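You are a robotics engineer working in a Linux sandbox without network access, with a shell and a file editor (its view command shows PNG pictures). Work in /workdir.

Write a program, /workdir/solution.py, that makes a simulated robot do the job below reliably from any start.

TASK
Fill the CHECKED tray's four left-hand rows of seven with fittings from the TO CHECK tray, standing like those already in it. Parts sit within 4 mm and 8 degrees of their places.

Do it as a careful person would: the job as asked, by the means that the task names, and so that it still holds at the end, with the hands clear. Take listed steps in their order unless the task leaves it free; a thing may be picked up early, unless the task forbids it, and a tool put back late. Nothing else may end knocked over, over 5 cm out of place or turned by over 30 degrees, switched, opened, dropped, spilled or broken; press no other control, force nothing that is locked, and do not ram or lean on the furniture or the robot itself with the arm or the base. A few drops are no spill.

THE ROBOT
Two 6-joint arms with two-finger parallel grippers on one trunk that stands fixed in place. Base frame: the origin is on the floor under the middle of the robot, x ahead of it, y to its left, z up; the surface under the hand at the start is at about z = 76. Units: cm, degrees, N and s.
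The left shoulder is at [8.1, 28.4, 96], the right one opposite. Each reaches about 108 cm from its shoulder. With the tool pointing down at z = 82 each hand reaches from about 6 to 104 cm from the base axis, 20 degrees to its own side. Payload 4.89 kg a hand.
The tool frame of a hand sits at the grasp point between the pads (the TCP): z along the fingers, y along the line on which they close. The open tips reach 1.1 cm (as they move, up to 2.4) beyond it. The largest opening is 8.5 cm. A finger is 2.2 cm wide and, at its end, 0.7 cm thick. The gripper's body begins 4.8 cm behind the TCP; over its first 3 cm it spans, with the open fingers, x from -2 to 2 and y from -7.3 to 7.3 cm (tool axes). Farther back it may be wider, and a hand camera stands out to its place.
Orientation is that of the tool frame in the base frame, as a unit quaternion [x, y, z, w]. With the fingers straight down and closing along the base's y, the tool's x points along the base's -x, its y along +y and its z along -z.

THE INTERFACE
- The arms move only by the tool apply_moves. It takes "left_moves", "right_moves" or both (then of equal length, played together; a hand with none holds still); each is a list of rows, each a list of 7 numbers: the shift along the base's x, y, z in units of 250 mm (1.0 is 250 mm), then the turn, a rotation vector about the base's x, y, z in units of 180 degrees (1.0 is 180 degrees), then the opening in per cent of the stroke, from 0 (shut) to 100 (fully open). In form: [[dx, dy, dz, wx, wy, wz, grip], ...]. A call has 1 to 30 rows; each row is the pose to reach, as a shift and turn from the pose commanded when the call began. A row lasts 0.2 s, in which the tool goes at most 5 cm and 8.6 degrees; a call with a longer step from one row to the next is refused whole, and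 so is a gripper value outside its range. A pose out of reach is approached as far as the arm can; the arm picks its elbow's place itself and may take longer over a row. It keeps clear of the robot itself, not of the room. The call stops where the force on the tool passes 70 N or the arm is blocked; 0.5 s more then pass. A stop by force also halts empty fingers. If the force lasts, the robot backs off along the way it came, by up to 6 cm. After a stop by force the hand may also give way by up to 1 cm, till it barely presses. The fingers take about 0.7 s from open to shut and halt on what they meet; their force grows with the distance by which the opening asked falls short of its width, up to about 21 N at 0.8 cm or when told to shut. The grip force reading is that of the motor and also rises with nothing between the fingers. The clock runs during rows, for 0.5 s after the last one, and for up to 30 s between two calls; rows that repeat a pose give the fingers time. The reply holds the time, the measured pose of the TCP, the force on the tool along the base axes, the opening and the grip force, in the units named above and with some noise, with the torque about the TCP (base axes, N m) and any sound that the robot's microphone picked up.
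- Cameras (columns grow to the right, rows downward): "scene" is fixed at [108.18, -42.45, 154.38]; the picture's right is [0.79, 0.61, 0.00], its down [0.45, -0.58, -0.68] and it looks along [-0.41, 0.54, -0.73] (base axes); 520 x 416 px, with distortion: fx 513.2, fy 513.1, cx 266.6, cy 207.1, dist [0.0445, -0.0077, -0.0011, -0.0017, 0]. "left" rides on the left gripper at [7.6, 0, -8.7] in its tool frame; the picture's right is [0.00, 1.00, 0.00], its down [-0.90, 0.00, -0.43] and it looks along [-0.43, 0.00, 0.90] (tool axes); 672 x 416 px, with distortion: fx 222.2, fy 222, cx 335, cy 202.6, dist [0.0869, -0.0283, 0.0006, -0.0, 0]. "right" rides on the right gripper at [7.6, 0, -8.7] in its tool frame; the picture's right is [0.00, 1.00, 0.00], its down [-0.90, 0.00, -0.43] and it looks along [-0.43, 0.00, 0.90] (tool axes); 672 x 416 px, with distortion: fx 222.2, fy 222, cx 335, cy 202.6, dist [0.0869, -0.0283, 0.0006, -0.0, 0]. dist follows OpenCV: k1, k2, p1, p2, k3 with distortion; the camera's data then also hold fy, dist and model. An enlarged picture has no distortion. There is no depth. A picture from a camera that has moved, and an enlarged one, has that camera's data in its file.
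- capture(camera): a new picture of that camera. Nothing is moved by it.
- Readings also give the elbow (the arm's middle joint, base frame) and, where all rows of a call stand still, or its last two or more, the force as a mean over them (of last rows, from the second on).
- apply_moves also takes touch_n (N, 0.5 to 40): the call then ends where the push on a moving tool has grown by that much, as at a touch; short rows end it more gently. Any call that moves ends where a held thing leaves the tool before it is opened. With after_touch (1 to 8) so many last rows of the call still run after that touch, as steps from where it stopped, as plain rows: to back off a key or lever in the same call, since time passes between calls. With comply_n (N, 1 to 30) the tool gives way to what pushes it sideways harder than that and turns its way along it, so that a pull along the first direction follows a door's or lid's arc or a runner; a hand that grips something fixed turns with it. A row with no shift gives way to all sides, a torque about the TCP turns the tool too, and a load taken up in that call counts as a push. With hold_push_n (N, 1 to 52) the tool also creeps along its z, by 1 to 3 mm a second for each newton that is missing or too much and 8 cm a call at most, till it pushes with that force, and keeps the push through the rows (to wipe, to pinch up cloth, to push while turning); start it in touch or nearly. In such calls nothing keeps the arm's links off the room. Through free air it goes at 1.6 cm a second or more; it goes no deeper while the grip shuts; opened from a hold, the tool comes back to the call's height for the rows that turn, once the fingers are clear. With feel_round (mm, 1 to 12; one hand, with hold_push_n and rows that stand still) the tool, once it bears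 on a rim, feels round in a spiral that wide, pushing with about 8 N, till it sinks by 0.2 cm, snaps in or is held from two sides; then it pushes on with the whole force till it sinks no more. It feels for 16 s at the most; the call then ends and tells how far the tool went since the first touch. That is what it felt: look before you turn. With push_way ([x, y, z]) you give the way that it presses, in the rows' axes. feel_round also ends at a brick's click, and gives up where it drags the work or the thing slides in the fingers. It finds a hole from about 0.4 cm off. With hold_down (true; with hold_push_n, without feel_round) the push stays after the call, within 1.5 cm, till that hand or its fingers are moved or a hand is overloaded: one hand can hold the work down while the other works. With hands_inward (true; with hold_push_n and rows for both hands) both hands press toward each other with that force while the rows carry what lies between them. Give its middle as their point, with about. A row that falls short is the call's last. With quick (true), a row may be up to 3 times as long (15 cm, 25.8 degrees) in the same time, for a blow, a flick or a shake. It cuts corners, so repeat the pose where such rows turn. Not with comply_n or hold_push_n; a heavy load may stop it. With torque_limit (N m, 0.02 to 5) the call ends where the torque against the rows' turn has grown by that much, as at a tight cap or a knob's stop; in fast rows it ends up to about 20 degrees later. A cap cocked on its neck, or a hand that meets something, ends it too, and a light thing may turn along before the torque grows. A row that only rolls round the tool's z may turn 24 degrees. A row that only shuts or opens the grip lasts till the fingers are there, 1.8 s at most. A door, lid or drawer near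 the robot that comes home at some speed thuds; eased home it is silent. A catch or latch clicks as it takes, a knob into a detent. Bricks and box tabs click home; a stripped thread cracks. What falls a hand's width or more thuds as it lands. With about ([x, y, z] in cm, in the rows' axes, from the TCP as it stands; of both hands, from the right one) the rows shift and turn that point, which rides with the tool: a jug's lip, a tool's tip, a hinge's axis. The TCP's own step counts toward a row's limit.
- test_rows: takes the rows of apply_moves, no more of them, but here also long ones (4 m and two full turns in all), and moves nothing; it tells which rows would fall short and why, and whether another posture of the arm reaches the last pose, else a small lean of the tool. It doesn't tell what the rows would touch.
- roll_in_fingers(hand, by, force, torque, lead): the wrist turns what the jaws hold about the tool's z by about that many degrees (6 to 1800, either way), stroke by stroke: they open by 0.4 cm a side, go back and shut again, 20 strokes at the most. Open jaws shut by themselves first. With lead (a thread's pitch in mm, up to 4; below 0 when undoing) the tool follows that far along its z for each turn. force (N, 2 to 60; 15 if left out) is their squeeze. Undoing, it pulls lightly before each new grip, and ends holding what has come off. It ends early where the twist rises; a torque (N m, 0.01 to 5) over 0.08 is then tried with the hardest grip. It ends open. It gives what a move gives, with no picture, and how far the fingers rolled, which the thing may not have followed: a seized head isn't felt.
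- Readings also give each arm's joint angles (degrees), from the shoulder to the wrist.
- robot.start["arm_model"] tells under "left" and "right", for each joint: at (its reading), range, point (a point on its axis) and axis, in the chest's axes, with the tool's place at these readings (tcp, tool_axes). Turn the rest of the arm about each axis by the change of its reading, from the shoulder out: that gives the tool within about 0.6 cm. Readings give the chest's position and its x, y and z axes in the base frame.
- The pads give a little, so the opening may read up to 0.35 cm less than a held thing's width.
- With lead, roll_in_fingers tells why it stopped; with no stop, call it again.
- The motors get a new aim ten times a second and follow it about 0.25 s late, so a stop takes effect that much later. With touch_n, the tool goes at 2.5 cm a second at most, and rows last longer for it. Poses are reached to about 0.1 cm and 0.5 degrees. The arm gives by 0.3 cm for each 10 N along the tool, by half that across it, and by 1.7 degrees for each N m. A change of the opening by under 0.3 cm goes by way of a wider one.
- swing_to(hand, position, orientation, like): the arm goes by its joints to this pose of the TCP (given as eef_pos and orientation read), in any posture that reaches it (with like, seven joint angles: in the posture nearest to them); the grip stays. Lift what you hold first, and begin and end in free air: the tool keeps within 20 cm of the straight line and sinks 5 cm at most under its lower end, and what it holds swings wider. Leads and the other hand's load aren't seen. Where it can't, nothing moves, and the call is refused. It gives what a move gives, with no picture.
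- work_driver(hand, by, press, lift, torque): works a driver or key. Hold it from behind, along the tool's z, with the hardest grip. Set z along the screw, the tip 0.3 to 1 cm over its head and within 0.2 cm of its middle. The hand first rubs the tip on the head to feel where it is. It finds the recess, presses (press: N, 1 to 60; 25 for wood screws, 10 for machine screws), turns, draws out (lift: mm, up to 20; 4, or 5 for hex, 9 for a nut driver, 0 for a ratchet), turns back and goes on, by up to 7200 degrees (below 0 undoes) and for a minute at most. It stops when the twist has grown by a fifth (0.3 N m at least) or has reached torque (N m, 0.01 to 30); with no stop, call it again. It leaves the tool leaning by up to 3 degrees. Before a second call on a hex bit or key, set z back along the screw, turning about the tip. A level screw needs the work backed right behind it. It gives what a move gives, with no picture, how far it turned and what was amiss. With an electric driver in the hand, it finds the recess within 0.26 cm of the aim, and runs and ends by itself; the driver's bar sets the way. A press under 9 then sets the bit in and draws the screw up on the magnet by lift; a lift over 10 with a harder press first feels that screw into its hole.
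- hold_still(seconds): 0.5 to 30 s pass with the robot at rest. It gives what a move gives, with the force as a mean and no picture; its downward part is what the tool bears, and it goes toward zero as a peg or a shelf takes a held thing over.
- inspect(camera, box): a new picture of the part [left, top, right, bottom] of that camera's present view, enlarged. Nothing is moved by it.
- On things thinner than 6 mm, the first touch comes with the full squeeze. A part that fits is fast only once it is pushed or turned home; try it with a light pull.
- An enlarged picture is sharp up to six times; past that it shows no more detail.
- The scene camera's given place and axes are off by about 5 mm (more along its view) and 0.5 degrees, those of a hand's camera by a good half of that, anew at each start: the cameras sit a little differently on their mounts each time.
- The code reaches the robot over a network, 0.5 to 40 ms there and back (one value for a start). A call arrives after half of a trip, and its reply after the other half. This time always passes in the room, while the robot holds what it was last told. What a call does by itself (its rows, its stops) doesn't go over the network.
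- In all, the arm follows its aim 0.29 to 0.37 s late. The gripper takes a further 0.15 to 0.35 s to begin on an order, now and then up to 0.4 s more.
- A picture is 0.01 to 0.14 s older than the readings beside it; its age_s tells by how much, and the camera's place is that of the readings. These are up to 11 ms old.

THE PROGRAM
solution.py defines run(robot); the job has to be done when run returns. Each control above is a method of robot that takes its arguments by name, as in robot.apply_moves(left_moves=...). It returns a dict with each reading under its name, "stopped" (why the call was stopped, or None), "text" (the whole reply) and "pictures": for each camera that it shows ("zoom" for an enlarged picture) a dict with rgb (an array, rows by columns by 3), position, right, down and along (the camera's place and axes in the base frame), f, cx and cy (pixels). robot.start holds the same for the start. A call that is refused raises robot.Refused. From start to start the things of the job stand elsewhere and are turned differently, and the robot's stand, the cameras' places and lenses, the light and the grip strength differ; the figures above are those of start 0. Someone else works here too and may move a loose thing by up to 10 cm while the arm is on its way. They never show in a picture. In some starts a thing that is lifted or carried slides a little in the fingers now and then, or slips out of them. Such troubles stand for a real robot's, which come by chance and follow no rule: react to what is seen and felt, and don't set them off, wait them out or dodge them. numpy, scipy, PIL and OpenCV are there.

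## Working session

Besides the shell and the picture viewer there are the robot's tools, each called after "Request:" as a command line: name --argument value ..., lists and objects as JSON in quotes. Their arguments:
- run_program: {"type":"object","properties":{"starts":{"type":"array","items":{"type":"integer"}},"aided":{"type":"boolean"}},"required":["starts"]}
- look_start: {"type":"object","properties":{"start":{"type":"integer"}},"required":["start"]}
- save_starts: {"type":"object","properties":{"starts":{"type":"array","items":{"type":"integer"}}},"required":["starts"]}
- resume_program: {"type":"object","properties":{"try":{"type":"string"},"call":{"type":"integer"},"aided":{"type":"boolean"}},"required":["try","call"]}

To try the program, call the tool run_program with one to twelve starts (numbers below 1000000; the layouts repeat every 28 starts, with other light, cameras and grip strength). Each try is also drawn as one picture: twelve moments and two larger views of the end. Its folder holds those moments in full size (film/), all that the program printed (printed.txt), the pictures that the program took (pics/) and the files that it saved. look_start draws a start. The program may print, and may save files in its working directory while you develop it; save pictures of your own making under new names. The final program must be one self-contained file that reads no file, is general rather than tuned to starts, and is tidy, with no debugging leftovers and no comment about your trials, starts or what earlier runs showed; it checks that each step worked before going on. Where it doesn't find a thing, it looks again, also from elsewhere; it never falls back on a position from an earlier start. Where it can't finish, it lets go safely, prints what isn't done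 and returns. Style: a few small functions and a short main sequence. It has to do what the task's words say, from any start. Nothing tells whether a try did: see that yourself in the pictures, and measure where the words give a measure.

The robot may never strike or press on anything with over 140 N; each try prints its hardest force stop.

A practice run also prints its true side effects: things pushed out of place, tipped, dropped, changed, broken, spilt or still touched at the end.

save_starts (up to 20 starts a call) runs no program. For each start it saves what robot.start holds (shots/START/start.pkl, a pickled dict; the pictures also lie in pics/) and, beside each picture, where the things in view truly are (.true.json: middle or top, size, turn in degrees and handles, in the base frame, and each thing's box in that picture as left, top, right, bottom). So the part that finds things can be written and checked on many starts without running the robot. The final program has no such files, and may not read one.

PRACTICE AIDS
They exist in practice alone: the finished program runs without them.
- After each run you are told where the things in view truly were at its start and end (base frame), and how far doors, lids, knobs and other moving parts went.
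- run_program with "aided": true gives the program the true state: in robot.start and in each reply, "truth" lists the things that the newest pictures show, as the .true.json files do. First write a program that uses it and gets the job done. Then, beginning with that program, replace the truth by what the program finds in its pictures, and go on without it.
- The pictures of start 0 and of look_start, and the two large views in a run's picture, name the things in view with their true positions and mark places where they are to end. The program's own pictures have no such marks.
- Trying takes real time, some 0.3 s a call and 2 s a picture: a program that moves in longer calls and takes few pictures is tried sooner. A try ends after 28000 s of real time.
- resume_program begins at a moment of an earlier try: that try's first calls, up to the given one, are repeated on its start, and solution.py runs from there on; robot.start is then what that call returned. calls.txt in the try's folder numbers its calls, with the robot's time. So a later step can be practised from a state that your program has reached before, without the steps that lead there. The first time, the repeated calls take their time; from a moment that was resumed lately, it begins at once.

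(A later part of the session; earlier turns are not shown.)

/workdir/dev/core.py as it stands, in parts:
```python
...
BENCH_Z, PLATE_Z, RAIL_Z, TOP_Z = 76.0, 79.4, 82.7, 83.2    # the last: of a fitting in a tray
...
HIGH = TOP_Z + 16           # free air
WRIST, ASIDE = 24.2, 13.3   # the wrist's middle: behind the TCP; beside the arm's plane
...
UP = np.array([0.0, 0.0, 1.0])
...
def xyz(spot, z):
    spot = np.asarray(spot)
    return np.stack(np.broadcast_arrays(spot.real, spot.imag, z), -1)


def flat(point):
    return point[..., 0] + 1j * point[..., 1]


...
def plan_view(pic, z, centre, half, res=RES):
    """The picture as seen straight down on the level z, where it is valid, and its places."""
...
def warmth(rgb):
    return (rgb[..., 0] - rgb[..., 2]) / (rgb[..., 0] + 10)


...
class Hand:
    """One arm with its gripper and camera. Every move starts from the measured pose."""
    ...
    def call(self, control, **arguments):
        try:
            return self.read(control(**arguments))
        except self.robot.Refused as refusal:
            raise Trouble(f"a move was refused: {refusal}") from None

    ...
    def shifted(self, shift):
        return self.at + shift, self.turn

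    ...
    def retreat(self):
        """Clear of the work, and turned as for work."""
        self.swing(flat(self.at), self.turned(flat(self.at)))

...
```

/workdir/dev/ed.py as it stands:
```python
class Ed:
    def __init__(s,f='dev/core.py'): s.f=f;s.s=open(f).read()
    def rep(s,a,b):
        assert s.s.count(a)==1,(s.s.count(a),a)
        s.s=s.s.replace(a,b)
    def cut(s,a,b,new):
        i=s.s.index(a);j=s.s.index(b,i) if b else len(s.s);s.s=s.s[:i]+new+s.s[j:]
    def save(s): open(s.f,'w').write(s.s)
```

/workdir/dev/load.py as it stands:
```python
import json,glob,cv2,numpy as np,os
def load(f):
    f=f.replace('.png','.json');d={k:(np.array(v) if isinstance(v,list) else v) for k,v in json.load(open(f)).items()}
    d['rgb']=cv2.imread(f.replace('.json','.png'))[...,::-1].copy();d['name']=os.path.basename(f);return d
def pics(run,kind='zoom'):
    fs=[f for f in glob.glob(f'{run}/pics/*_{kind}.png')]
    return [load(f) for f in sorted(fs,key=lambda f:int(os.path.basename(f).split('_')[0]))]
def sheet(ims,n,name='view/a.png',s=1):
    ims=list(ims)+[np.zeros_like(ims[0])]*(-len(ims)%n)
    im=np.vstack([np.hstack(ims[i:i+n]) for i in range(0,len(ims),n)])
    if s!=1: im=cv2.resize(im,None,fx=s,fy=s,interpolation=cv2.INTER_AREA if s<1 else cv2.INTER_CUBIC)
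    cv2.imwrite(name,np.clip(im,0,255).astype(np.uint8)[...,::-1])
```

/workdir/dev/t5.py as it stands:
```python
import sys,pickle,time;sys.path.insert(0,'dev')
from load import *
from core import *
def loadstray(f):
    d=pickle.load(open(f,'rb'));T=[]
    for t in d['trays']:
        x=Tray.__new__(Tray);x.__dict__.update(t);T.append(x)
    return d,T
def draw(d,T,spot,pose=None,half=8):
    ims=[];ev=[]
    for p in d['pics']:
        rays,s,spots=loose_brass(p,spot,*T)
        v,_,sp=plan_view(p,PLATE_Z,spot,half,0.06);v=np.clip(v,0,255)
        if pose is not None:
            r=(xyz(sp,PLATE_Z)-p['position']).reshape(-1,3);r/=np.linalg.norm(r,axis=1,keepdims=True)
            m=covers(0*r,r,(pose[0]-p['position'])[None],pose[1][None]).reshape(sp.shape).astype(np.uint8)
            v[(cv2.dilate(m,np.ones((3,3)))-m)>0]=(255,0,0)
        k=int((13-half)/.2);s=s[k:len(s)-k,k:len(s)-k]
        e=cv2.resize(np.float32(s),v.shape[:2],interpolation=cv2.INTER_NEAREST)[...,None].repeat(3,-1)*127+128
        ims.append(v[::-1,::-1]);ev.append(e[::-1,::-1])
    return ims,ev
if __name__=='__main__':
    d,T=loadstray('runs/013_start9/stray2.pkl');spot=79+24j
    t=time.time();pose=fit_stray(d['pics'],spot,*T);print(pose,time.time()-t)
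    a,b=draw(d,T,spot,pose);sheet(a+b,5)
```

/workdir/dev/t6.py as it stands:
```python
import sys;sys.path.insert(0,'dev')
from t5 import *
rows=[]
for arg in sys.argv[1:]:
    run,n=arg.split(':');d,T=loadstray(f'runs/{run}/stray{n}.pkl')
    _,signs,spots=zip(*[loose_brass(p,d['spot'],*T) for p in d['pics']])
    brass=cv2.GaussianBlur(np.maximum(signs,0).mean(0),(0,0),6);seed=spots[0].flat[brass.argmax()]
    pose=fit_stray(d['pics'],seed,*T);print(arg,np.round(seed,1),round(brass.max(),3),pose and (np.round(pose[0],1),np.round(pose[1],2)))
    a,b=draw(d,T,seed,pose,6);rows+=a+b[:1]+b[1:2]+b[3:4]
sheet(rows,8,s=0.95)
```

```bash
cd /workdir; for s in 2 7 20; do echo == $s; grep -v -E "confirm|  in |  foot|place \(|  grip" runs/015_start$s/log.txt | cut -c1-200 | tail -28; done
```

```text
== 2
 129.8 GRASP [ 48.19 -10.93  79.07] [ 0.13  0.72 -0.69] [  0. 130.   0.] 4.8 2.14
 145.9   swung left [ 46.82 -11.26 102.24] [52.3, 47.8, 0.0, 42.1, 54.6, 122.9, 149.3]
 155.8 GRASP at [ 48.21 -10.86  79.09] 4.84
 158.3 GRASP shut 2.56
 160.6 FETCH [48.35-10.09j 48.35-10.09j]
 166.2   swung left [ 47.74 -10.12 102.21] [33.2, 13.2, 0.0, 111.9, 161.3, 72.3, 157.6]
 179.8   swung left [ 47.67  -9.99 102.18] [34.0, 13.0, 0.0, 109.0, 153.9, 74.6, 157.1]
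 179.8 GRASP down (47.71-10.08j)
 179.8 FETCH [47.71-10.08j 47.71-10.08j]
 188.7 STRAY 4 (47.51-8.88j) [48.22 -9.79 77.03] [ 0.47 -0.88  0.  ]
 188.7 GRASP [48.25 -9.77 78.21] [-0.03 -0.02 -1.  ] [  0. -90.   0.] 4.8 1.15
 206.4   swung left [ 48.32  -9.7  102.16] [38.4, 23.8, 0.0, 78.6, 102.0, 88.1, -23.5]
 216.2 GRASP at [48.28 -9.79 78.27] 4.79
 217.7 GRASP shut 2.94
 220.0 FETCH [48.22-9.79j 48.22-9.79j]
 227.1   swung left [ 47.75 -10.03 102.21] [39.7, 23.8, 0.0, 78.7, 102.4, 90.0, 158.4]
 241.5   swung left [ 47.64 -10.18 102.21] [34.2, 13.1, 0.0, 108.6, 153.6, 74.9, 157.3]
 241.5 GRASP down (47.72-10.07j)
 241.5 FETCH [47.72-10.07j 47.72-10.07j]
 250.3 STRAY 5 (47.12-9.07j) [ 47.77 -10.19  77.12] [-0.48  0.87 -0.04]
 250.3 GRASP [47.5  -9.76 78.39] [ 0.39 -0.69 -0.61] [  0. -40.   0.] 4.8 4.38
 268.8   swung left [ 46.33  -7.7  102.19] [29.6, 17.1, 0.0, 91.2, -23.4, -65.9, -21.1]
 279.1 GRASP at [47.5  -9.74 78.39] 4.87
 281.0 GRASP shut 2.99
 283.3 FETCH [47.77-10.19j 47.77-10.19j]
 286.0 TROUBLE in swing Trouble('a move was refused: it found no way there; nothing moved')
 286.0 TROUBLE in swing Trouble('a move was refused: it found no way there; nothing moved')
 286.0 TROUBLE in swing Trouble('a move was refused: it found no way there; nothing moved')
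== 7
  99.8 GRASP [82.23  9.55 82.59] [ 0.33 -0.17 -0.93] [ 0. 60.  0.] 3.5 -0.05
 122.2   swung right [ 75.45   5.17 102.21] [30.2, 45.1, 0.0, 49.9, 107.1, 108.4, 72.6]
 133.2 GRASP at [82.16  9.54 82.63] 3.56
 134.4 GRASP shut 2.6
 136.6 FETCH [82.47+9.66j 82.47+9.66j]
 141.5   swung right [ 57.67  -2.81 102.23] [20.3, 11.0, 0.0, 108.1, 146.5, 77.0, -23.5]
 157.1   swung right [ 57.79  -2.68 102.18] [19.4, 10.9, 0.0, 111.4, 153.9, 74.3, 156.5]
 157.1 GRASP down (57.66-2.76j)
 157.1 FETCH [57.66-2.76j 57.66-2.76j]
 165.6 STRAY 2 (57.26-3.76j) [58.56 -2.7  77.06] [-0.68 -0.73 -0.08]
 165.6 GRASP [58.51 -2.78 78.24] [ 0.04  0.07 -1.  ] [  0. -90.   0.] 4.8 1.79
 182.0   swung right [ 58.38  -2.98 102.19] [23.8, 19.7, 0.0, 85.5, 108.9, 87.4, 156.8]
 191.6 GRASP at [58.46 -2.73 78.24] 4.83
 193.4 GRASP shut 2.94
 195.6 FETCH [58.56-2.7j 58.56-2.7j]
 199.2   swung right [ 57.71  -2.76 102.17] [25.2, 21.2, 0.0, 82.4, 103.6, 89.9, 158.1]
 213.1   swung right [ 57.76  -2.69 102.24] [19.4, 10.8, 0.0, 111.3, 153.8, 74.5, 156.7]
 213.1 GRASP down (57.66-2.76j)
 213.1 FETCH [57.66-2.76j 57.66-2.76j]
 221.6 STRAY 3 (56.46-3.76j) [57.69 -2.73 77.07] [-0.69 -0.72 -0.04]
 221.6 GRASP [57.37 -3.12 78.34] [ 0.53  0.59 -0.61] [  0. -40.   0.] 4.8 5.31
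 239.7   swung right [ 55.81  -4.87 102.2 ] [14.0, 15.1, 0.0, 93.9, -23.9, -64.0, -20.1]
 252.9 GRASP at [57.37 -3.23 78.31] 4.88
 254.1 GRASP shut 3.02
 256.3 FETCH [57.69-2.73j 57.69-2.73j]
 258.9 TROUBLE in swing Trouble('a move was refused: it found no way there; nothing moved')
 258.9 TROUBLE in swing Trouble('a move was refused: it found no way there; nothing moved')
 258.9 TROUBLE in swing Trouble('a move was refused: it found no way there; nothing moved')
== 20
   2.2   swung right [ 52.   -42.   102.21] [-17.1, -4.6, 0.0, 112.4, 107.9, 89.7, -26.8]
  13.6 calib left [-0.16  0.1  -0.28] [-0.05 -0.09 -0.09] 83.18
  26.9 survey left [(np.complex128(58.14+22.81j), 8.5, 48, 9), (np.complex128(60.89+12.35j), -0.1, 16, 36)] holes 12
  57.5 DROP at row 2 of 7
  59.5 STOP the held thing left the tool (forced) [67.86  8.28 90.6 ] 2.4
  59.5 TROUBLE in read Trouble('a fitting slipped out of the fingers')
  62.4   swung left [ 67.87   8.27 102.2 ] [12.5, 17.7, 0.0, 102.6, 152.4, 75.3, 158.3]
  62.4 FETCH [68.93+24.33j 67.86 +8.28j]
  81.9 STRAY 2 (71.33+18.93j) [72.24 19.17 77.14] [ 0.53 -0.85  0.01]
  81.9 GRASP [72.42 18.82 78.37] [ 0.03  0.01 -1.  ] [-110.   30. -110.] 4.59 0.28
 114.6   swung left [ 72.3   18.77 102.18] [8.7, 27.9, 0.0, 73.2, 102.8, 91.0, -79.7]
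 125.7 GRASP at [72.53 18.86 78.27] 4.58
 127.7 GRASP shut 3.41
 129.9 FETCH [72.24+19.17j 72.24+19.17j]
 137.8   swung left [ 47.57  -9.78 102.19] [39.6, 23.4, 0.0, 79.2, 102.4, 90.0, 128.3]
 152.4   swung left [ 47.54  -9.6  102.24] [33.8, 12.4, 0.0, 109.6, 154.2, 74.7, 157.1]
 152.4 GRASP down (47.6-9.73j)
 152.4 FETCH [47.6-9.73j 47.6-9.73j]
 161.3 STRAY 3 (47-8.93j) [47.52 -9.77 77.15] [-0.48  0.88 -0.01]
 161.3 GRASP [47.26 -9.38 78.44] [ 0.38 -0.67 -0.63] [  0. -40.   0.] 4.8 4.46
 179.6   swung left [ 46.12  -7.38 102.19] [29.8, 17.5, 0.0, 90.0, -26.1, -66.7, -22.3]
 191.9 GRASP at [47.21 -9.34 78.48] 4.83
 193.4 GRASP shut 3.0
 195.7 FETCH [47.52-9.77j 47.52-9.77j]
 198.4 TROUBLE in swing Trouble('a move was refused: it found no way there; nothing moved')
 198.4 TROUBLE in swing Trouble('a move was refused: it found no way there; nothing moved')
 198.4 TROUBLE in swing Trouble('a move was refused: it found no way there; nothing moved')
```

```bash
cd /workdir; python3 -c "
import pickle,numpy as np
np.set_printoptions(precision=2,suppress=True)
d=pickle.load(open('shots/0/start.pkl','rb'))
for s in ('left','right'):
    m=d['arm_model'][s]
    for k,v in m.items(): print(s,k,np.array(v).tolist())
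"; grep -v -E "confirm|  in |  foot|place \(|  grip" runs/015_start13/log.txt | cut -c1-160 | head -50; ls runs/015_start13 | wc -l
```

```text
left at [-8.65, 19.26, 0.0, 85.27, 104.54, 89.98, -8.66]
left range [[-170.0, 170.0], [-95.0, 112.0], [0.0, 0.0], [2.0, 164.0], [-66.0, 273.0], [-170.0, 170.0], [-175.0, 175.0]]
left point [[6.0, 42.0, 0.0], [8.08, 28.36, 0.0], [8.08, 28.36, 0.0], [19.97, 43.42, 40.12], [57.48, 49.12, 30.29], [59.39, 36.57, 30.29], [69.28, 38.07, 20.29]]
left axis [[0.0, 0.0, -1.0], [-0.1504, 0.9886, 0.0], [0.0, 0.0, 0.0], [-0.1504, 0.9886, 0.0], [0.1504, -0.9886, 0.0], [0.9886, 0.1504, 0.0001], [-0.0001, 0.0003, 1.0]]
left slides [False, False, False, False, False, False, False]
left tcp [69.28, 38.06, 6.08]
left tool_axes [[-1.0, 0.0001, -0.0001], [0.0001, 1.0, -0.0003], [0.0001, -0.0003, -1.0]]
right at [15.35, 7.12, 0.0, 95.81, 102.97, 89.97, 15.37]
right range [[-170.0, 170.0], [-95.0, 112.0], [0.0, 0.0], [2.0, 164.0], [-66.0, 273.0], [-170.0, 170.0], [-175.0, 175.0]]
right point [[6.0, -42.0, 0.0], [2.35, -28.69, 0.0], [2.35, -28.69, 0.0], [10.9, -39.93, 42.17], [47.74, -29.82, 33.4], [44.38, -17.57, 33.4], [54.03, -14.92, 23.4]]
right axis [[0.0, 0.0, 1.0], [-0.2647, 0.9643, 0.0], [0.0, 0.0, 0.0], [-0.2647, 0.9643, 0.0], [0.2647, -0.9643, 0.0], [-0.9643, -0.2647, -0.0006], [0.0004, 0.0006, -1.0]]
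right slides [False, False, False, False, False, False, False]
right tcp [54.03, -14.91, 9.2]
right tool_axes [[-1.0, 0.0004, -0.0004], [0.0004, 1.0, 0.0006], [0.0004, 0.0006, -1.0]]
   2.0   swung right [ 52.   -42.07 102.16] [-16.9, -4.5, 0.0, 112.3, 107.9, 90.1, -26.7]
  13.2 calib left [-0.09 -0.07 -0.69] [-0.13  0.24  0.09] 83.27
  26.5 survey left [(np.complex128(63.6+14.26j), -2.5, 54, 13), (np.complex128(70.88+2.12j), 0.1, 16, 37)] holes 12
  32.3   swung left [ 52.    41.99 102.23] [-17.0, -4.5, 0.0, 112.3, 107.7, 89.9, -27.0]
  45.5 calib right [-0.23 -0.05 -0.16] [0.05 0.13 0.23] 83.22
  53.0 survey right [(np.complex128(63.59+14.32j), -2.4, 52, 0), (np.complex128(70.85+2.11j), 0.2, 16, 28)] holes 12
  86.0 DROP at row 0 of 8
  88.3 STOP the held thing left the tool (forced) [77.73 -8.16 90.65] 2.37
  88.3 TROUBLE in read Trouble('a fitting slipped out of the fingers')
  91.1   swung right [ 77.73  -8.11 102.21] [11.5, 28.7, 0.0, 86.5, 148.0, 76.7, 160.2]
  91.1 FETCH [78.27+13.61j 77.73 -8.16j]
 100.5 STRAY 1 (79.27+13.61j) [79.27 13.78 80.57] [ 0.4   0.92 -0.03]
 100.5 GRASP [79.22 13.2  82.24] [ 0.03  0.33 -0.94] [  0. 110.   0.] 3.5 0.12
 116.7   swung right [ 74.19   9.04 102.21] [22.8, 44.7, 0.0, 49.4, 103.6, 72.8, 139.1]
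 126.8 GRASP at [79.16 13.28 82.21] 3.58
 128.0 GRASP shut 2.99
 130.3 FETCH [79.27+13.78j 79.27+13.78j]
 134.8   swung right [ 57.54  -1.6  102.23] [23.1, 13.9, 0.0, 99.2, 131.3, 81.6, 156.2]
 148.4   swung right [ 57.68  -1.52 102.23] [20.6, 11.6, 0.0, 110.6, 154.2, 74.9, 157.1]
 148.4 GRASP down (57.6-1.57j)
 148.4 FETCH [57.6-1.57j 57.6-1.57j]
 157.1 STRAY 2 (57-1.97j) [58.11 -1.16 77.03] [0.68 0.73 0.08]
 157.1 GRASP [58.04 -1.22 78.21] [ 0.06  0.04 -1.  ] [  0. -90.   0.] 4.8 2.35
 175.3   swung right [ 57.88  -1.39 102.25] [26.0, 20.3, 0.0, 84.8, 109.6, 89.1, -21.1]
 185.1 GRASP at [58.04 -1.22 78.25] 4.77
 187.1 GRASP shut 2.97
 189.4 FETCH [58.11-1.16j 58.11-1.16j]
 196.4   swung right [ 57.66  -1.59 102.23] [26.3, 22.3, 0.0, 80.8, 102.8, 90.1, 158.2]
 210.7   swung right [ 57.62  -1.52 102.27] [20.5, 11.6, 0.0, 110.4, 153.7, 74.6, 156.8]
 210.7 GRASP down (57.6-1.57j)
 210.7 FETCH [57.6-1.57j 57.6-1.57j]
 219.5 STRAY 3 (56.4-2.57j) [57.55 -1.55 77.16] [-0.66 -0.75 -0.07]
 219.5 GRASP [57.62 -1.45 78.33] [-0.06 -0.09 -0.99] [  0. 100.   0.] 4.8 2.03
 238.6   swung right [ 57.8   -1.23 102.24] [27.5, 25.7, 0.0, 74.7, 95.2, 92.8, -21.2]
 249.4 GRASP at [57.7  -1.49 78.33] 4.79
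 250.6 GRASP shut 2.95
 252.9 FETCH [57.55-1.55j 57.55-1.55j]
 259.9   swung right [ 57.64  -1.55 102.23] [24.8, 17.6, 0.0, 90.3, 117.1, 86.0, 157.1]
 273.7   swung right [ 57.66  -1.62 102.24] [20.4, 11.5, 0.0, 110.5, 153.8, 74.7, 156.9]
 273.7 GRASP down (57.6-1.57j)
 273.7 FETCH [57.6-1.57j 57.6-1.57j]
 282.5 STRAY 4 (56.6-2.37j) [57.69 -1.52 77.15] [0.67 0.74 0.  ]
 282.5 GRASP [57.82 -1.37 78.32] [-0.11 -0.13 -0.99] [  0. -80.   0.] 4.8 1.59
 300.2   swung right [ 58.11  -1.01 102.22] [27.9, 28.6, 0.0, 69.7, 89.4, 93.6, -19.2]
 309.7 GRASP at [57.91 -1.35 78.33] 4.79
 311.8 GRASP shut 2.95
 314.1 FETCH [57.69-1.52j 57.69-1.52j]
 321.0   swung right [ 57.65  -1.55 102.23] [24.8, 17.5, 0.0, 90.4, 117.2, 86.1, 156.9]
 335.0   swung right [ 57.67  -1.48 102.26] [20.6, 11.6, 0.0, 110.4, 153.9, 74.8, 156.9]
 335.0 GRASP down (57.6-1.57j)
185
```

```bash
cd /workdir; grep -v -E "confirm|  in |  foot|place \(|  grip|swung|GRASP (at|shut|down)" runs/015_start13/log.txt | cut -c1-130 | sed -n 20,110p
```

```text
 273.7 FETCH [57.6-1.57j 57.6-1.57j]
 282.5 STRAY 4 (56.6-2.37j) [57.69 -1.52 77.15] [0.67 0.74 0.  ]
 282.5 GRASP [57.82 -1.37 78.32] [-0.11 -0.13 -0.99] [  0. -80.   0.] 4.8 1.59
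 314.1 FETCH [57.69-1.52j 57.69-1.52j]
 335.0 FETCH [57.6-1.57j 57.6-1.57j]
 343.8 STRAY 5 (56.6-2.37j) [57.67 -1.37 77.15] [-0.66 -0.75  0.  ]
 343.8 GRASP [56.86 -2.27 78.17] [ 0.51  0.57 -0.64] [  0. -40.   0.] 4.8 5.81
 373.5 FETCH [57.67-1.37j 57.67-1.37j]
 396.7 FETCH [57.6-1.57j 57.6-1.57j]
 405.4 STRAY 6 (57.8-1.17j) None
 468.8 TROUBLE in find_stray Trouble('a dropped fitting was not found')
 472.9 FETCH [57.6-1.57j 57.6-1.57j]
 482.3 STRAY 12 (57.8-1.17j) None
 536.3 TROUBLE in find_stray Trouble('a dropped fitting was not found')
 540.5 FETCH [57.6-1.57j 57.6-1.57j]
 549.8 STRAY 17 (57.8-1.17j) None
 613.3 TROUBLE in find_stray Trouble('a dropped fitting was not found')
 617.5 FETCH [57.6-1.57j 57.6-1.57j]
 626.9 STRAY 23 (57.8-1.17j) None
 680.4 TROUBLE in find_stray Trouble('a dropped fitting was not found')
 684.5 FETCH [57.6-1.57j 57.6-1.57j]
 694.0 STRAY 28 (57.8-1.17j) None
 757.5 TROUBLE in find_stray Trouble('a dropped fitting was not found')
 761.7 FETCH [57.6-1.57j 57.6-1.57j]
 771.1 STRAY 34 (57.8-1.17j) None
 824.6 TROUBLE in find_stray Trouble('a dropped fitting was not found')
 828.7 GAVE UP
 835.9 survey right [(np.complex128(63.6+14.32j), -2.4, 50, 2), (np.complex128(70.88+2.1j), 0.2, 17, 29)] holes 11
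 889.0 DROP at row 1 of 8
 891.3 STOP the held thing left the tool (forced) [70.53 -8.51 90.63] 2.37
 891.3 TROUBLE in read Trouble('a fitting slipped out of the fingers')
 894.1 FETCH [67.23+14.02j 70.53 -8.51j]
 913.5 STRAY 40 (68.83+8.02j) [69.78  8.22 77.43] [-0.03 -1.    0.05]
 913.5 GRASP [69.66  8.3  79.01] [ 0.07 -0.05 -1.  ] [  0. -90.   0.] 4.8 0.45
 947.2 FETCH [69.78+8.22j 69.78+8.22j]
 961.1 FETCH [57.59-1.53j 57.59-1.53j]
 969.8 STRAY 41 (57.79-1.13j) None
1021.5 STRAY 45 (40.19-8.73j) [39.76 -8.11 77.22] [ 0.63 -0.78 -0.03]
1021.5 GRASP [40.12 -8.45 78.5 ] [-0.52  0.59 -0.62] [  0. -40.   0.] 4.8 13.62
1049.5 FETCH [39.76-8.11j 39.76-8.11j]
1067.6 FETCH [57.6-1.56j 57.6-1.56j]
1076.4 STRAY 46 (58.4-0.56j) [58.26 -0.67 82.11] [-0.23 -0.2  -0.95]
1076.4 GRASP [57.6  -1.12 82.99] [ 0.55  0.38 -0.74] [  0. 120.   0.] 4.8 5.31
1106.5 FETCH [58.26-0.67j 58.26-0.67j]
1122.0 FETCH [57.6-1.56j 57.6-1.56j]
1130.8 STRAY 47 (57.8-1.16j) None
1193.0 TROUBLE in find_stray Trouble('a dropped fitting was not found')
1196.7 FETCH [57.6-1.56j 57.6-1.56j]
1206.1 STRAY 53 (57.8-1.16j) None
1277.2 TROUBLE in find_stray Trouble('a dropped fitting was not found')
1281.2 FETCH [57.6-1.56j 57.6-1.56j]
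1290.6 STRAY 60 (57.8-1.16j) None
1351.0 TROUBLE in find_stray Trouble('a dropped fitting was not found')
1354.7 FETCH [57.6-1.56j 57.6-1.56j]
1364.1 STRAY 66 (57.8-1.16j) None
1429.9 TROUBLE in find_stray Trouble('a dropped fitting was not found')
1433.6 FETCH [57.6-1.56j 57.6-1.56j]
1443.0 STRAY 73 (57.8-1.16j) None
1509.2 TROUBLE in find_stray Trouble('a dropped fitting was not found')
1513.0 FETCH [57.6-1.56j 57.6-1.56j]
1522.4 STRAY 80 (57.8-1.16j) None
1579.9 TROUBLE in find_stray Trouble('a dropped fitting was not found')
1583.8 GAVE UP
1594.2 survey right [(np.complex128(63.6+14.29j), -2.4, 50, 6), (np.complex128(70.85+2.11j), 0.2, 19, 44)] holes 9
1645.3 DROP at row 2 of 9
1647.8 STOP the held thing left the tool (forced) [ 88.66 -11.45  90.67] 2.39
1647.8 TROUBLE in read Trouble('a fitting slipped out of the fingers')
1650.5 FETCH [85.65+13.35j 88.66-11.45j]
1669.5 STRAY 87 (88.05+4.75j) [87.22  3.34 81.95] [0.04 0.17 0.98]
1669.5 GRASP [86.96  3.58 85.94] [ 0.19  0.09 -0.98] [  0. -20.   0.] 3.6 0.57
1692.7 FETCH [87.22+3.34j 87.22+3.34j]
1708.1 FETCH [57.6-1.58j 57.6-1.58j]
1716.9 STRAY 88 (58.2-0.78j) [57.87 -1.08 82.06] [0.13 0.11 0.99]
1716.9 GRASP [58.42 -0.57 82.97] [-0.47 -0.43 -0.77] [ 0. 30.  0.] 4.8 2.22
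1745.3 FETCH [57.87-1.08j 57.87-1.08j]
1761.5 FETCH [57.6-1.55j 57.6-1.55j]
1770.2 STRAY 89 (57.8-1.15j) None
1839.8 TROUBLE in find_stray Trouble('a dropped fitting was not found')
1843.5 FETCH [57.6-1.55j 57.6-1.55j]
1852.9 STRAY 96 (57.8-1.15j) None
1921.5 TROUBLE in find_stray Trouble('a dropped fitting was not found')
1925.5 FETCH [57.6-1.55j 57.6-1.55j]
1934.8 STRAY 103 (57.8-1.15j) None
2006.5 TROUBLE in find_stray Trouble('a dropped fitting was not found')
2010.6 FETCH [57.6-1.55j 57.6-1.55j]
2020.0 STRAY 110 (57.8-1.15j) None
2100.7 TROUBLE in find_stray Trouble('a dropped fitting was not found')
2104.8 FETCH [57.6-1.55j 57.6-1.55j]
2114.2 STRAY 118 (57.8-1.15j) None
2185.2 TROUBLE in find_stray Trouble('a dropped fitting was not found')
2189.2 FETCH [57.6-1.55j 57.6-1.55j]
```

```bash
cd /workdir; python3 dev/t6.py 015_start13:6 015_start13:41 015_start13:46 015_start13:88 015_start13:89
```

```text
015_start13:6 (57.8-1.2j) 0.283 None
015_start13:41 (57.8-1.1j) 0.29 None
015_start13:46 (58.4-0.6j) 0.455 (array([58.2, -0.7, 82.1]), array([-0.24, -0.21, -0.95]))
015_start13:88 (58.2-0.8j) 0.452 (array([57.9, -1.1, 82.1]), array([0.13, 0.1 , 0.99]))
015_start13:89 (57.8-1.2j) 0.289 None
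```

View /workdir/view/a.png

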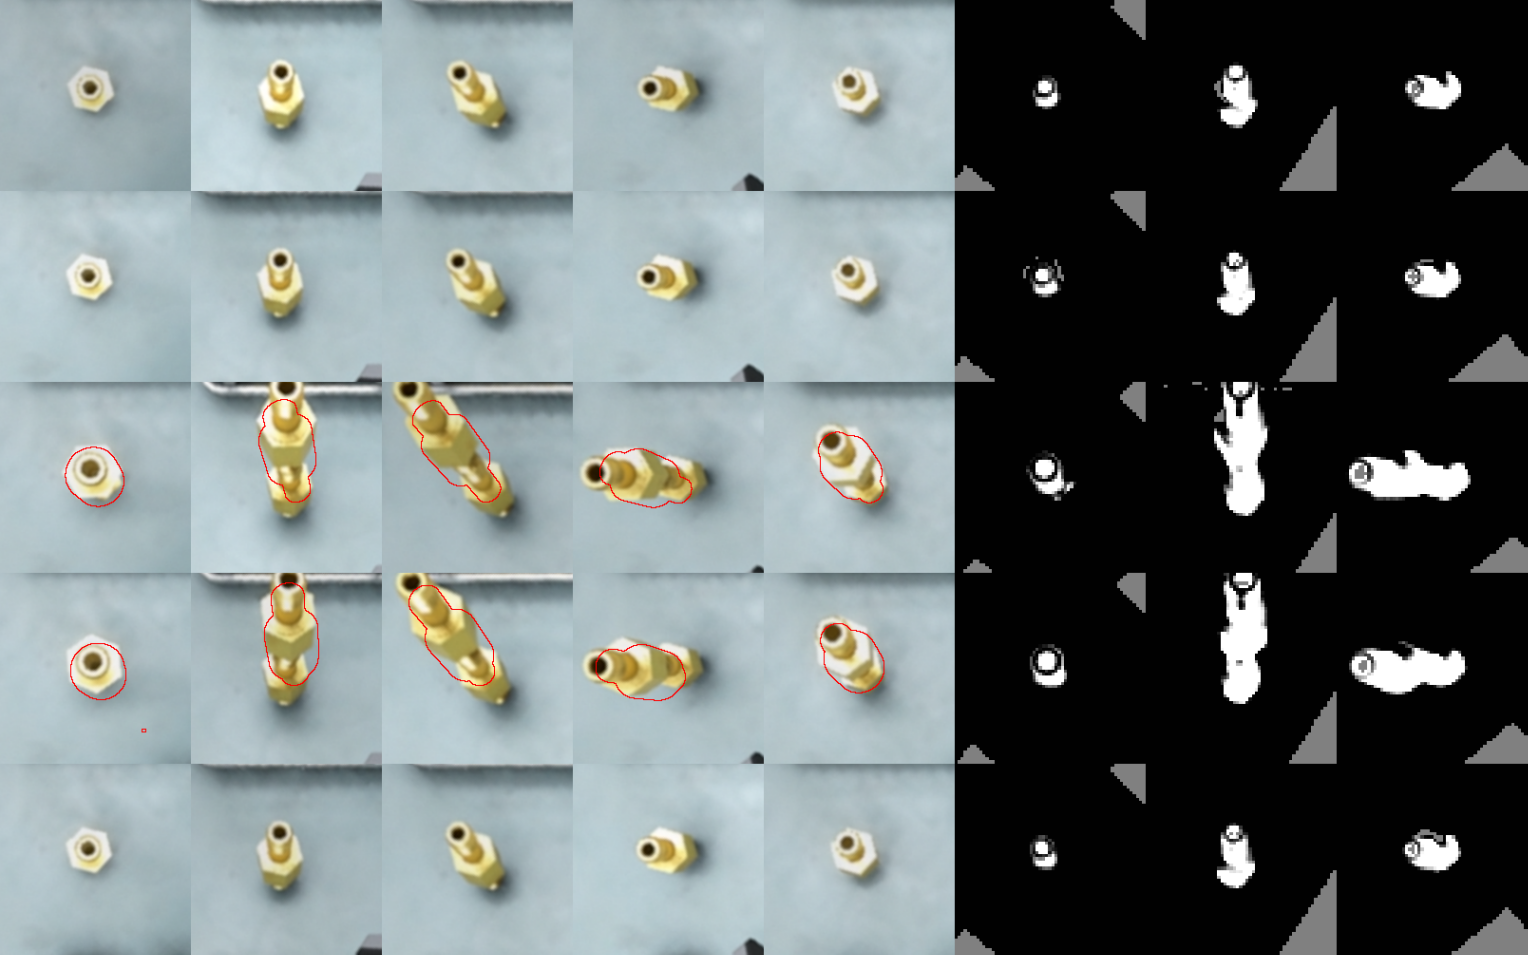

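```bash
cd /workdir; ls runs/*/stray*.pkl | sed 's/\/stray.*//' | uniq -c; cat > dev/t8.py <<'E'
import sys;sys.path.insert(0,'dev')
from t5 import *
rows=[]
for arg in sys.argv[1:]:
    run,n=arg.split(':');d,T=loadstray(f'runs/{run}/stray{n}.pkl')
    for p in d['pics'][:1]+d['pics'][2:3]:
        v,ok,sp=plan_view(p,PLATE_Z,d['spot'],9,0.08);v=np.clip(v,0,255)
        w=warmth(v);base=np.percentile(warmth(np.float32(p['rgb']))[:200],[10,25,50])
        print(arg,np.round(base,2),np.round(np.percentile(w[ok],[10,25,50]),2))
        c=cv2.applyColorMap(np.uint8(np.clip((w-base[1]+0.1)/0.6,0,1)*255),cv2.COLORMAP_JET)[...,::-1]
        rows+=[v[::-1,::-1],c[::-1,::-1]]
sheet(rows,8,s=0.85)
E
python3 dev/t8.py 015_start13:6 015_start13:1 015_start13:40 015_start13:87 015_start2:4 015_start2:2 015_start7:1 015_start7:2 015_start20:2 015_start20:3 013_start9:2 014_start2:8
```

```text
      1 runs/013_start15
      2 runs/013_start9
     10 runs/014_start2
      3 runs/014_start20
     13 runs/014_start7
    178 runs/015_start13
      5 runs/015_start2
      3 runs/015_start20
      3 runs/015_start7
015_start13:6 [-0.16 -0.14 -0.07] [-0.17 -0.15 -0.13]
015_start13:6 [-0.16 -0.15 -0.12] [-0.15 -0.14 -0.12]
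015_start13:1 [-0.14 -0.12  0.01] [-0.13 -0.03  0.04]
015_start13:1 [-0.14 -0.12  0.07] [-0.13 -0.04  0.09]
015_start13:40 [-0.14 -0.12  0.08] [-0.16 -0.13 -0.02]
015_start13:40 [-0.16 -0.14 -0.08] [-0.14 -0.1  -0.  ]
015_start13:87 [-0.16 -0.13 -0.05] [-0.11 -0.09  0.01]
015_start13:87 [-0.12 -0.02  0.16] [-0.13 -0.06  0.05]
015_start2:4 [-0.11 -0.09 -0.01] [-0.12 -0.1  -0.09]
015_start2:4 [-0.11 -0.09 -0.07] [-0.12 -0.09 -0.08]
015_start2:2 [-0.09 -0.08  0.01] [-0.09 -0.03  0.04]
015_start2:2 [-0.1  -0.09 -0.02] [-0.09 -0.01  0.08]
015_start7:1 [-0.24 -0.2  -0.06] [-0.24 -0.15  0.  ]
015_start7:1 [-0.24 -0.21  0.  ] [-0.22 -0.19  0.02]
015_start7:2 [-0.25 -0.23 -0.19] [-0.27 -0.24 -0.21]
015_start7:2 [-0.28 -0.25 -0.21] [-0.25 -0.22 -0.2 ]
015_start20:2 [-0.26 -0.23 -0.16] [-0.25 -0.2  -0.08]
015_start20:2 [-0.26 -0.23 -0.11] [-0.24 -0.16 -0.04]
015_start20:3 [-0.28 -0.26 -0.15] [-0.29 -0.27 -0.25]
015_start20:3 [-0.29 -0.26 -0.24] [-0.31 -0.26 -0.25]
013_start9:2 [-0.15 -0.1   0.  ] [-0.09 -0.05  0.  ]
013_start9:2 [-0.16 -0.15 -0.07] [-0.08 -0.05  0.03]
014_start2:8 [-0.09 -0.06  0.03] [-0.07 -0.01  0.03]
014_start2:8 [-0.1  -0.09 -0.02] [-0.09 -0.01  0.07]
```

View /workdir/view/a.png

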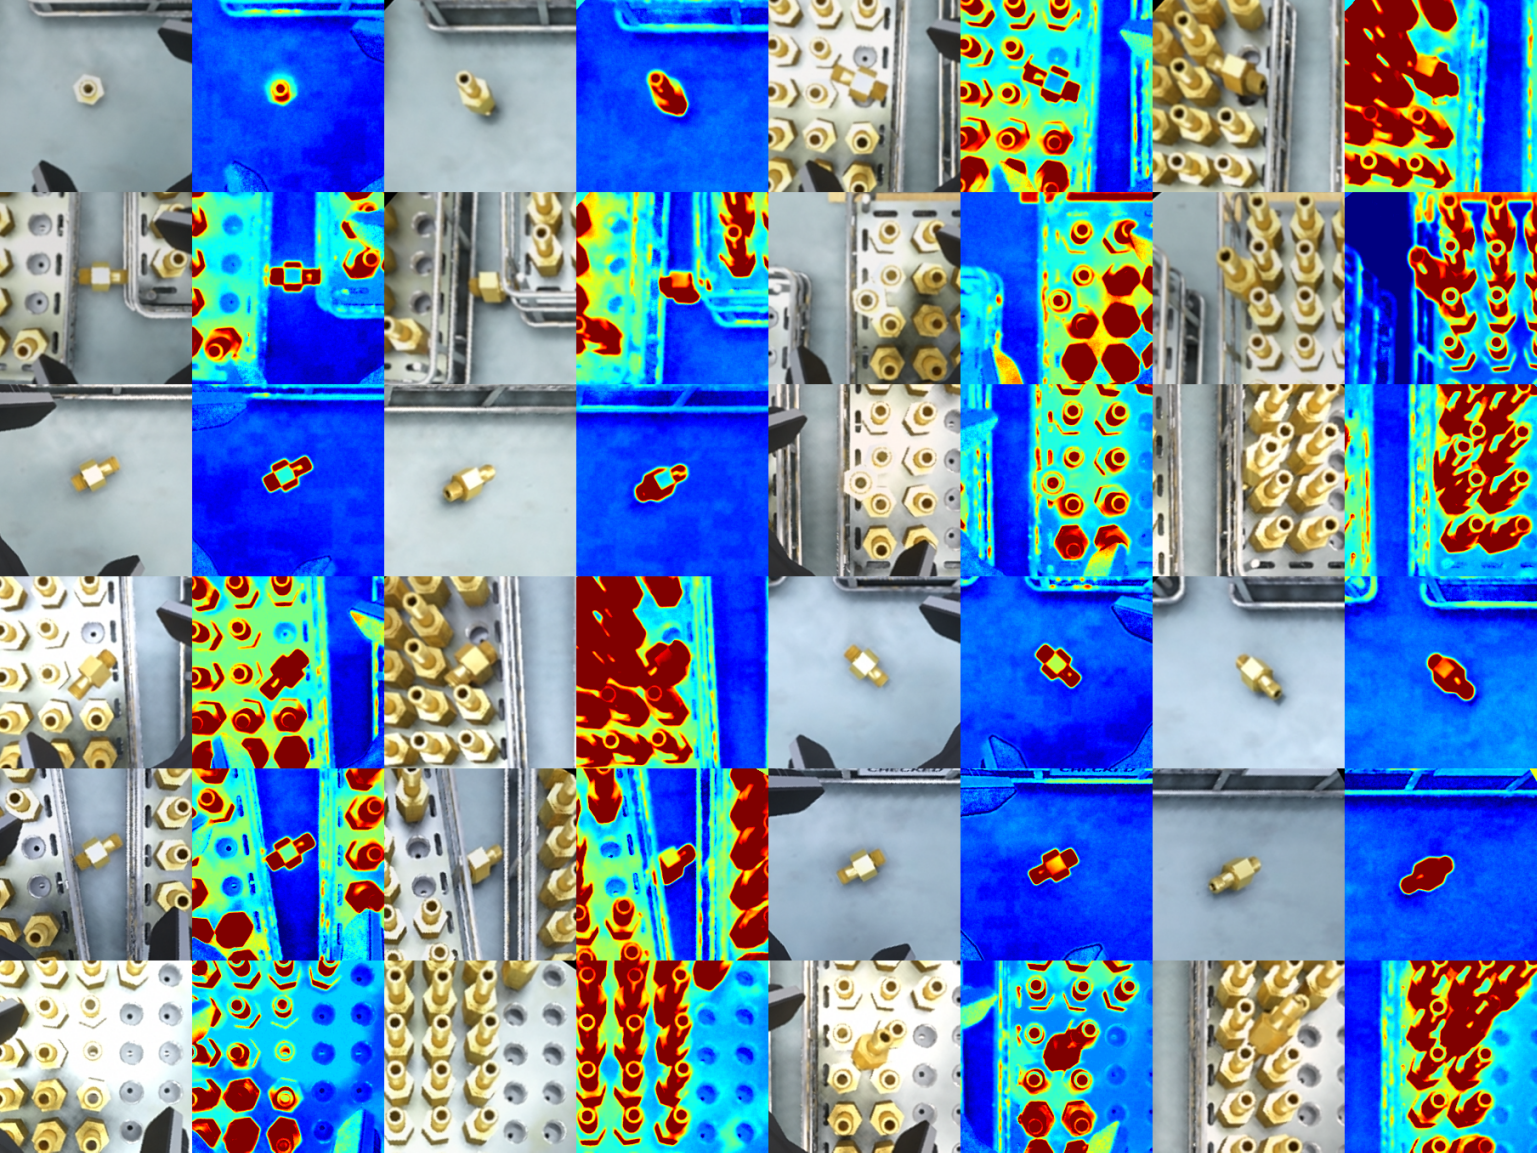

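```bash
cd /workdir; cp dev/core.py dev/v015.py; cat > /tmp/e1.py <<'E'
import sys;sys.path.insert(0,'dev')
from ed import Ed
e=Ed()
e.cut('    def reaches(self, at, turn):','    def shifted(','''    def wrist(self, at, turn):
        """For a pose: the wrist's distance from the arm's base axis, and the last joint's angle."""
        wrist = flat(at - WRIST * turn.apply(UP)) - self.base
        plane = wrist * np.exp(1j * self.sign * ASIDE / abs(wrist))
        x, y, _ = turn.inv().apply(xyz(1j * plane, 0))
        return abs(wrist), -self.sign * np.degrees(np.arctan2(x, y))

    def reaches(self, at, turn):
        """Whether the arm gets there without stretching fully or rolling to its stop."""
        away, roll = self.wrist(at, turn)
        return 35 < away < 89 and abs(roll) < 168

''')
e.cut('''        spot -= wrist * max(0, 1 - 80''','    def retreat(','''        at = xyz(spot - wrist * max(0, 1 - 80 / abs(wrist)), HIGH + 3)
        like = [*self.robot.start[self.side + "_joint angles"][:6], self.wrist(at, turn)[1]]
        self.call(self.robot.swing_to, hand=self.side, position=at.tolist(),
                  orientation=turn.as_quat().tolist(), like=np.array(like).tolist())

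''')
e.cut('''    """Rays round the spot: 1 for brass''','    view, known, spots = plan_view(pic, PLATE_Z, spot, 13','''    """Rays round the spot, each with its evidence for brass where no fitting stands (-1 to 1).

    The bluish bench counts fully against; grey counts little, as brass in glare looks so too.
    The gripper and the cardboard behind the trays don't count.
    """
''')
e.rep('''    return rays, np.clip((warmth(view) - 0.2) / 0.08, -1, 1) * known, spots''',
'''    bench = min(0, np.percentile(warmth(np.float32(pic["rgb"][:200])), 25))
    evidence = np.interp(warmth(view), [bench + 0.05, bench + 0.12, 0.15, 0.28], [-1, -0.3, -0.3, 1])
    return rays, evidence * known, spots''')
e.rep('turn.apply(UP)[:, 2] < -0.6]'.replace('turn.','turns.'),'turns.apply(UP)[:, 2] < -0.55]')
e.rep('elif stray[1][2] > 0.9 and','elif abs(stray[1][2]) > 0.9 and')
e.save()
E
python3 /tmp/e1.py; cat > /tmp/chk.py <<'E'
import sys,pickle;sys.path.insert(0,'dev')
from core import *
d=pickle.load(open('shots/0/start.pkl','rb'))
rng=np.random.default_rng(0)
for side in('left','right'):
    m=d['arm_model'][side];h=Hand.__new__(Hand);h.base=complex(*m['point'][0][:2]);h.sign=1 if side=='left' else -1
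    for k in range(5):
        q=np.array([rng.uniform(-20,40),rng.uniform(10,40),0,rng.uniform(60,110),rng.uniform(60,160),rng.uniform(50,130),rng.uniform(-175,175)])
        p=np.array(m['tcp']);R=Rotation.from_matrix(np.array(m['tool_axes']).T)
        for j in range(6,-1,-1):
            r=Rotation.from_rotvec(np.radians(q[j]-m['at'][j])*np.array(m['axis'][j]));c=np.array(m['point'][j]);p=c+r.apply(p-c);R=r*R
        print(side,round(q[6],1),np.round(h.wrist(p+[0,0,96],R),1))
E
python3 /tmp/chk.py; python3 dev/t6.py 015_start13:6 015_start13:89 015_start13:1 015_start13:40 015_start13:87 015_start2:2 015_start7:1 015_start20:2 013_start9:2 014_start2:8; python3 - <<'E'
import cv2
im=cv2.imread('/workdir/view/a.png');cv2.imwrite('/workdir/view/a.png',cv2.resize(im,None,fx=.75,fy=.75,interpolation=cv2.INTER_AREA))
E
```

```text
left 144.5 [ 62.8 144.7]
left -174.0 [  66.3 -173.9]
left 14.5 [55.8 14.8]
left 51.5 [66.5 51.7]
left 52.7 [55.6 52.9]
right -66.4 [ 63.5 -66.3]
right -62.3 [ 57.1 -62.2]
right 43.1 [61.3 43.3]
right -154.5 [  60.3 -154.4]
right -156.8 [  58.5 -156.6]
015_start13:6 (57.8-1.2j) 0.293 (array([58.3, -0.8, 77.8]), array([-0.07, -0.05,  1.  ]))
015_start13:89 (57.8-1.2j) 0.299 (array([58.5, -0.7, 77.8]), array([-0.07, -0.07,  0.99]))
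015_start13:1 (79.3+13.6j) 0.488 (array([79.3, 13.7, 80.7]), array([ 0.4 ,  0.92, -0.02]))
015_start13:40 (68.8+8j) 0.337 (array([69.8,  8.2, 77.4]), array([ 0.01, -1.  , -0.02]))
015_start13:87 (88+4.8j) 0.267 (array([87.3,  3.6, 81.9]), array([0.01, 0.15, 0.99]))
015_start2:2 (66.7-0.8j) 0.253 (array([66.4, -1. , 82.2]), array([ 0.47, -0.17,  0.86]))
015_start7:1 (82.8+9.8j) 0.648 (array([82.4,  9.6, 80.5]), array([-0.72,  0.68,  0.11]))
015_start20:2 (71.3+18.9j) 0.281 (array([72.2, 19.2, 77.2]), array([ 0.54, -0.84, -0.02]))
013_start9:2 (94.8+17.5j) 0.013 None
014_start2:8 (70.3-4.7j) 0.281 (array([70.4, -4.7, 82.2]), array([ 0.38, -0.31,  0.87]))
```

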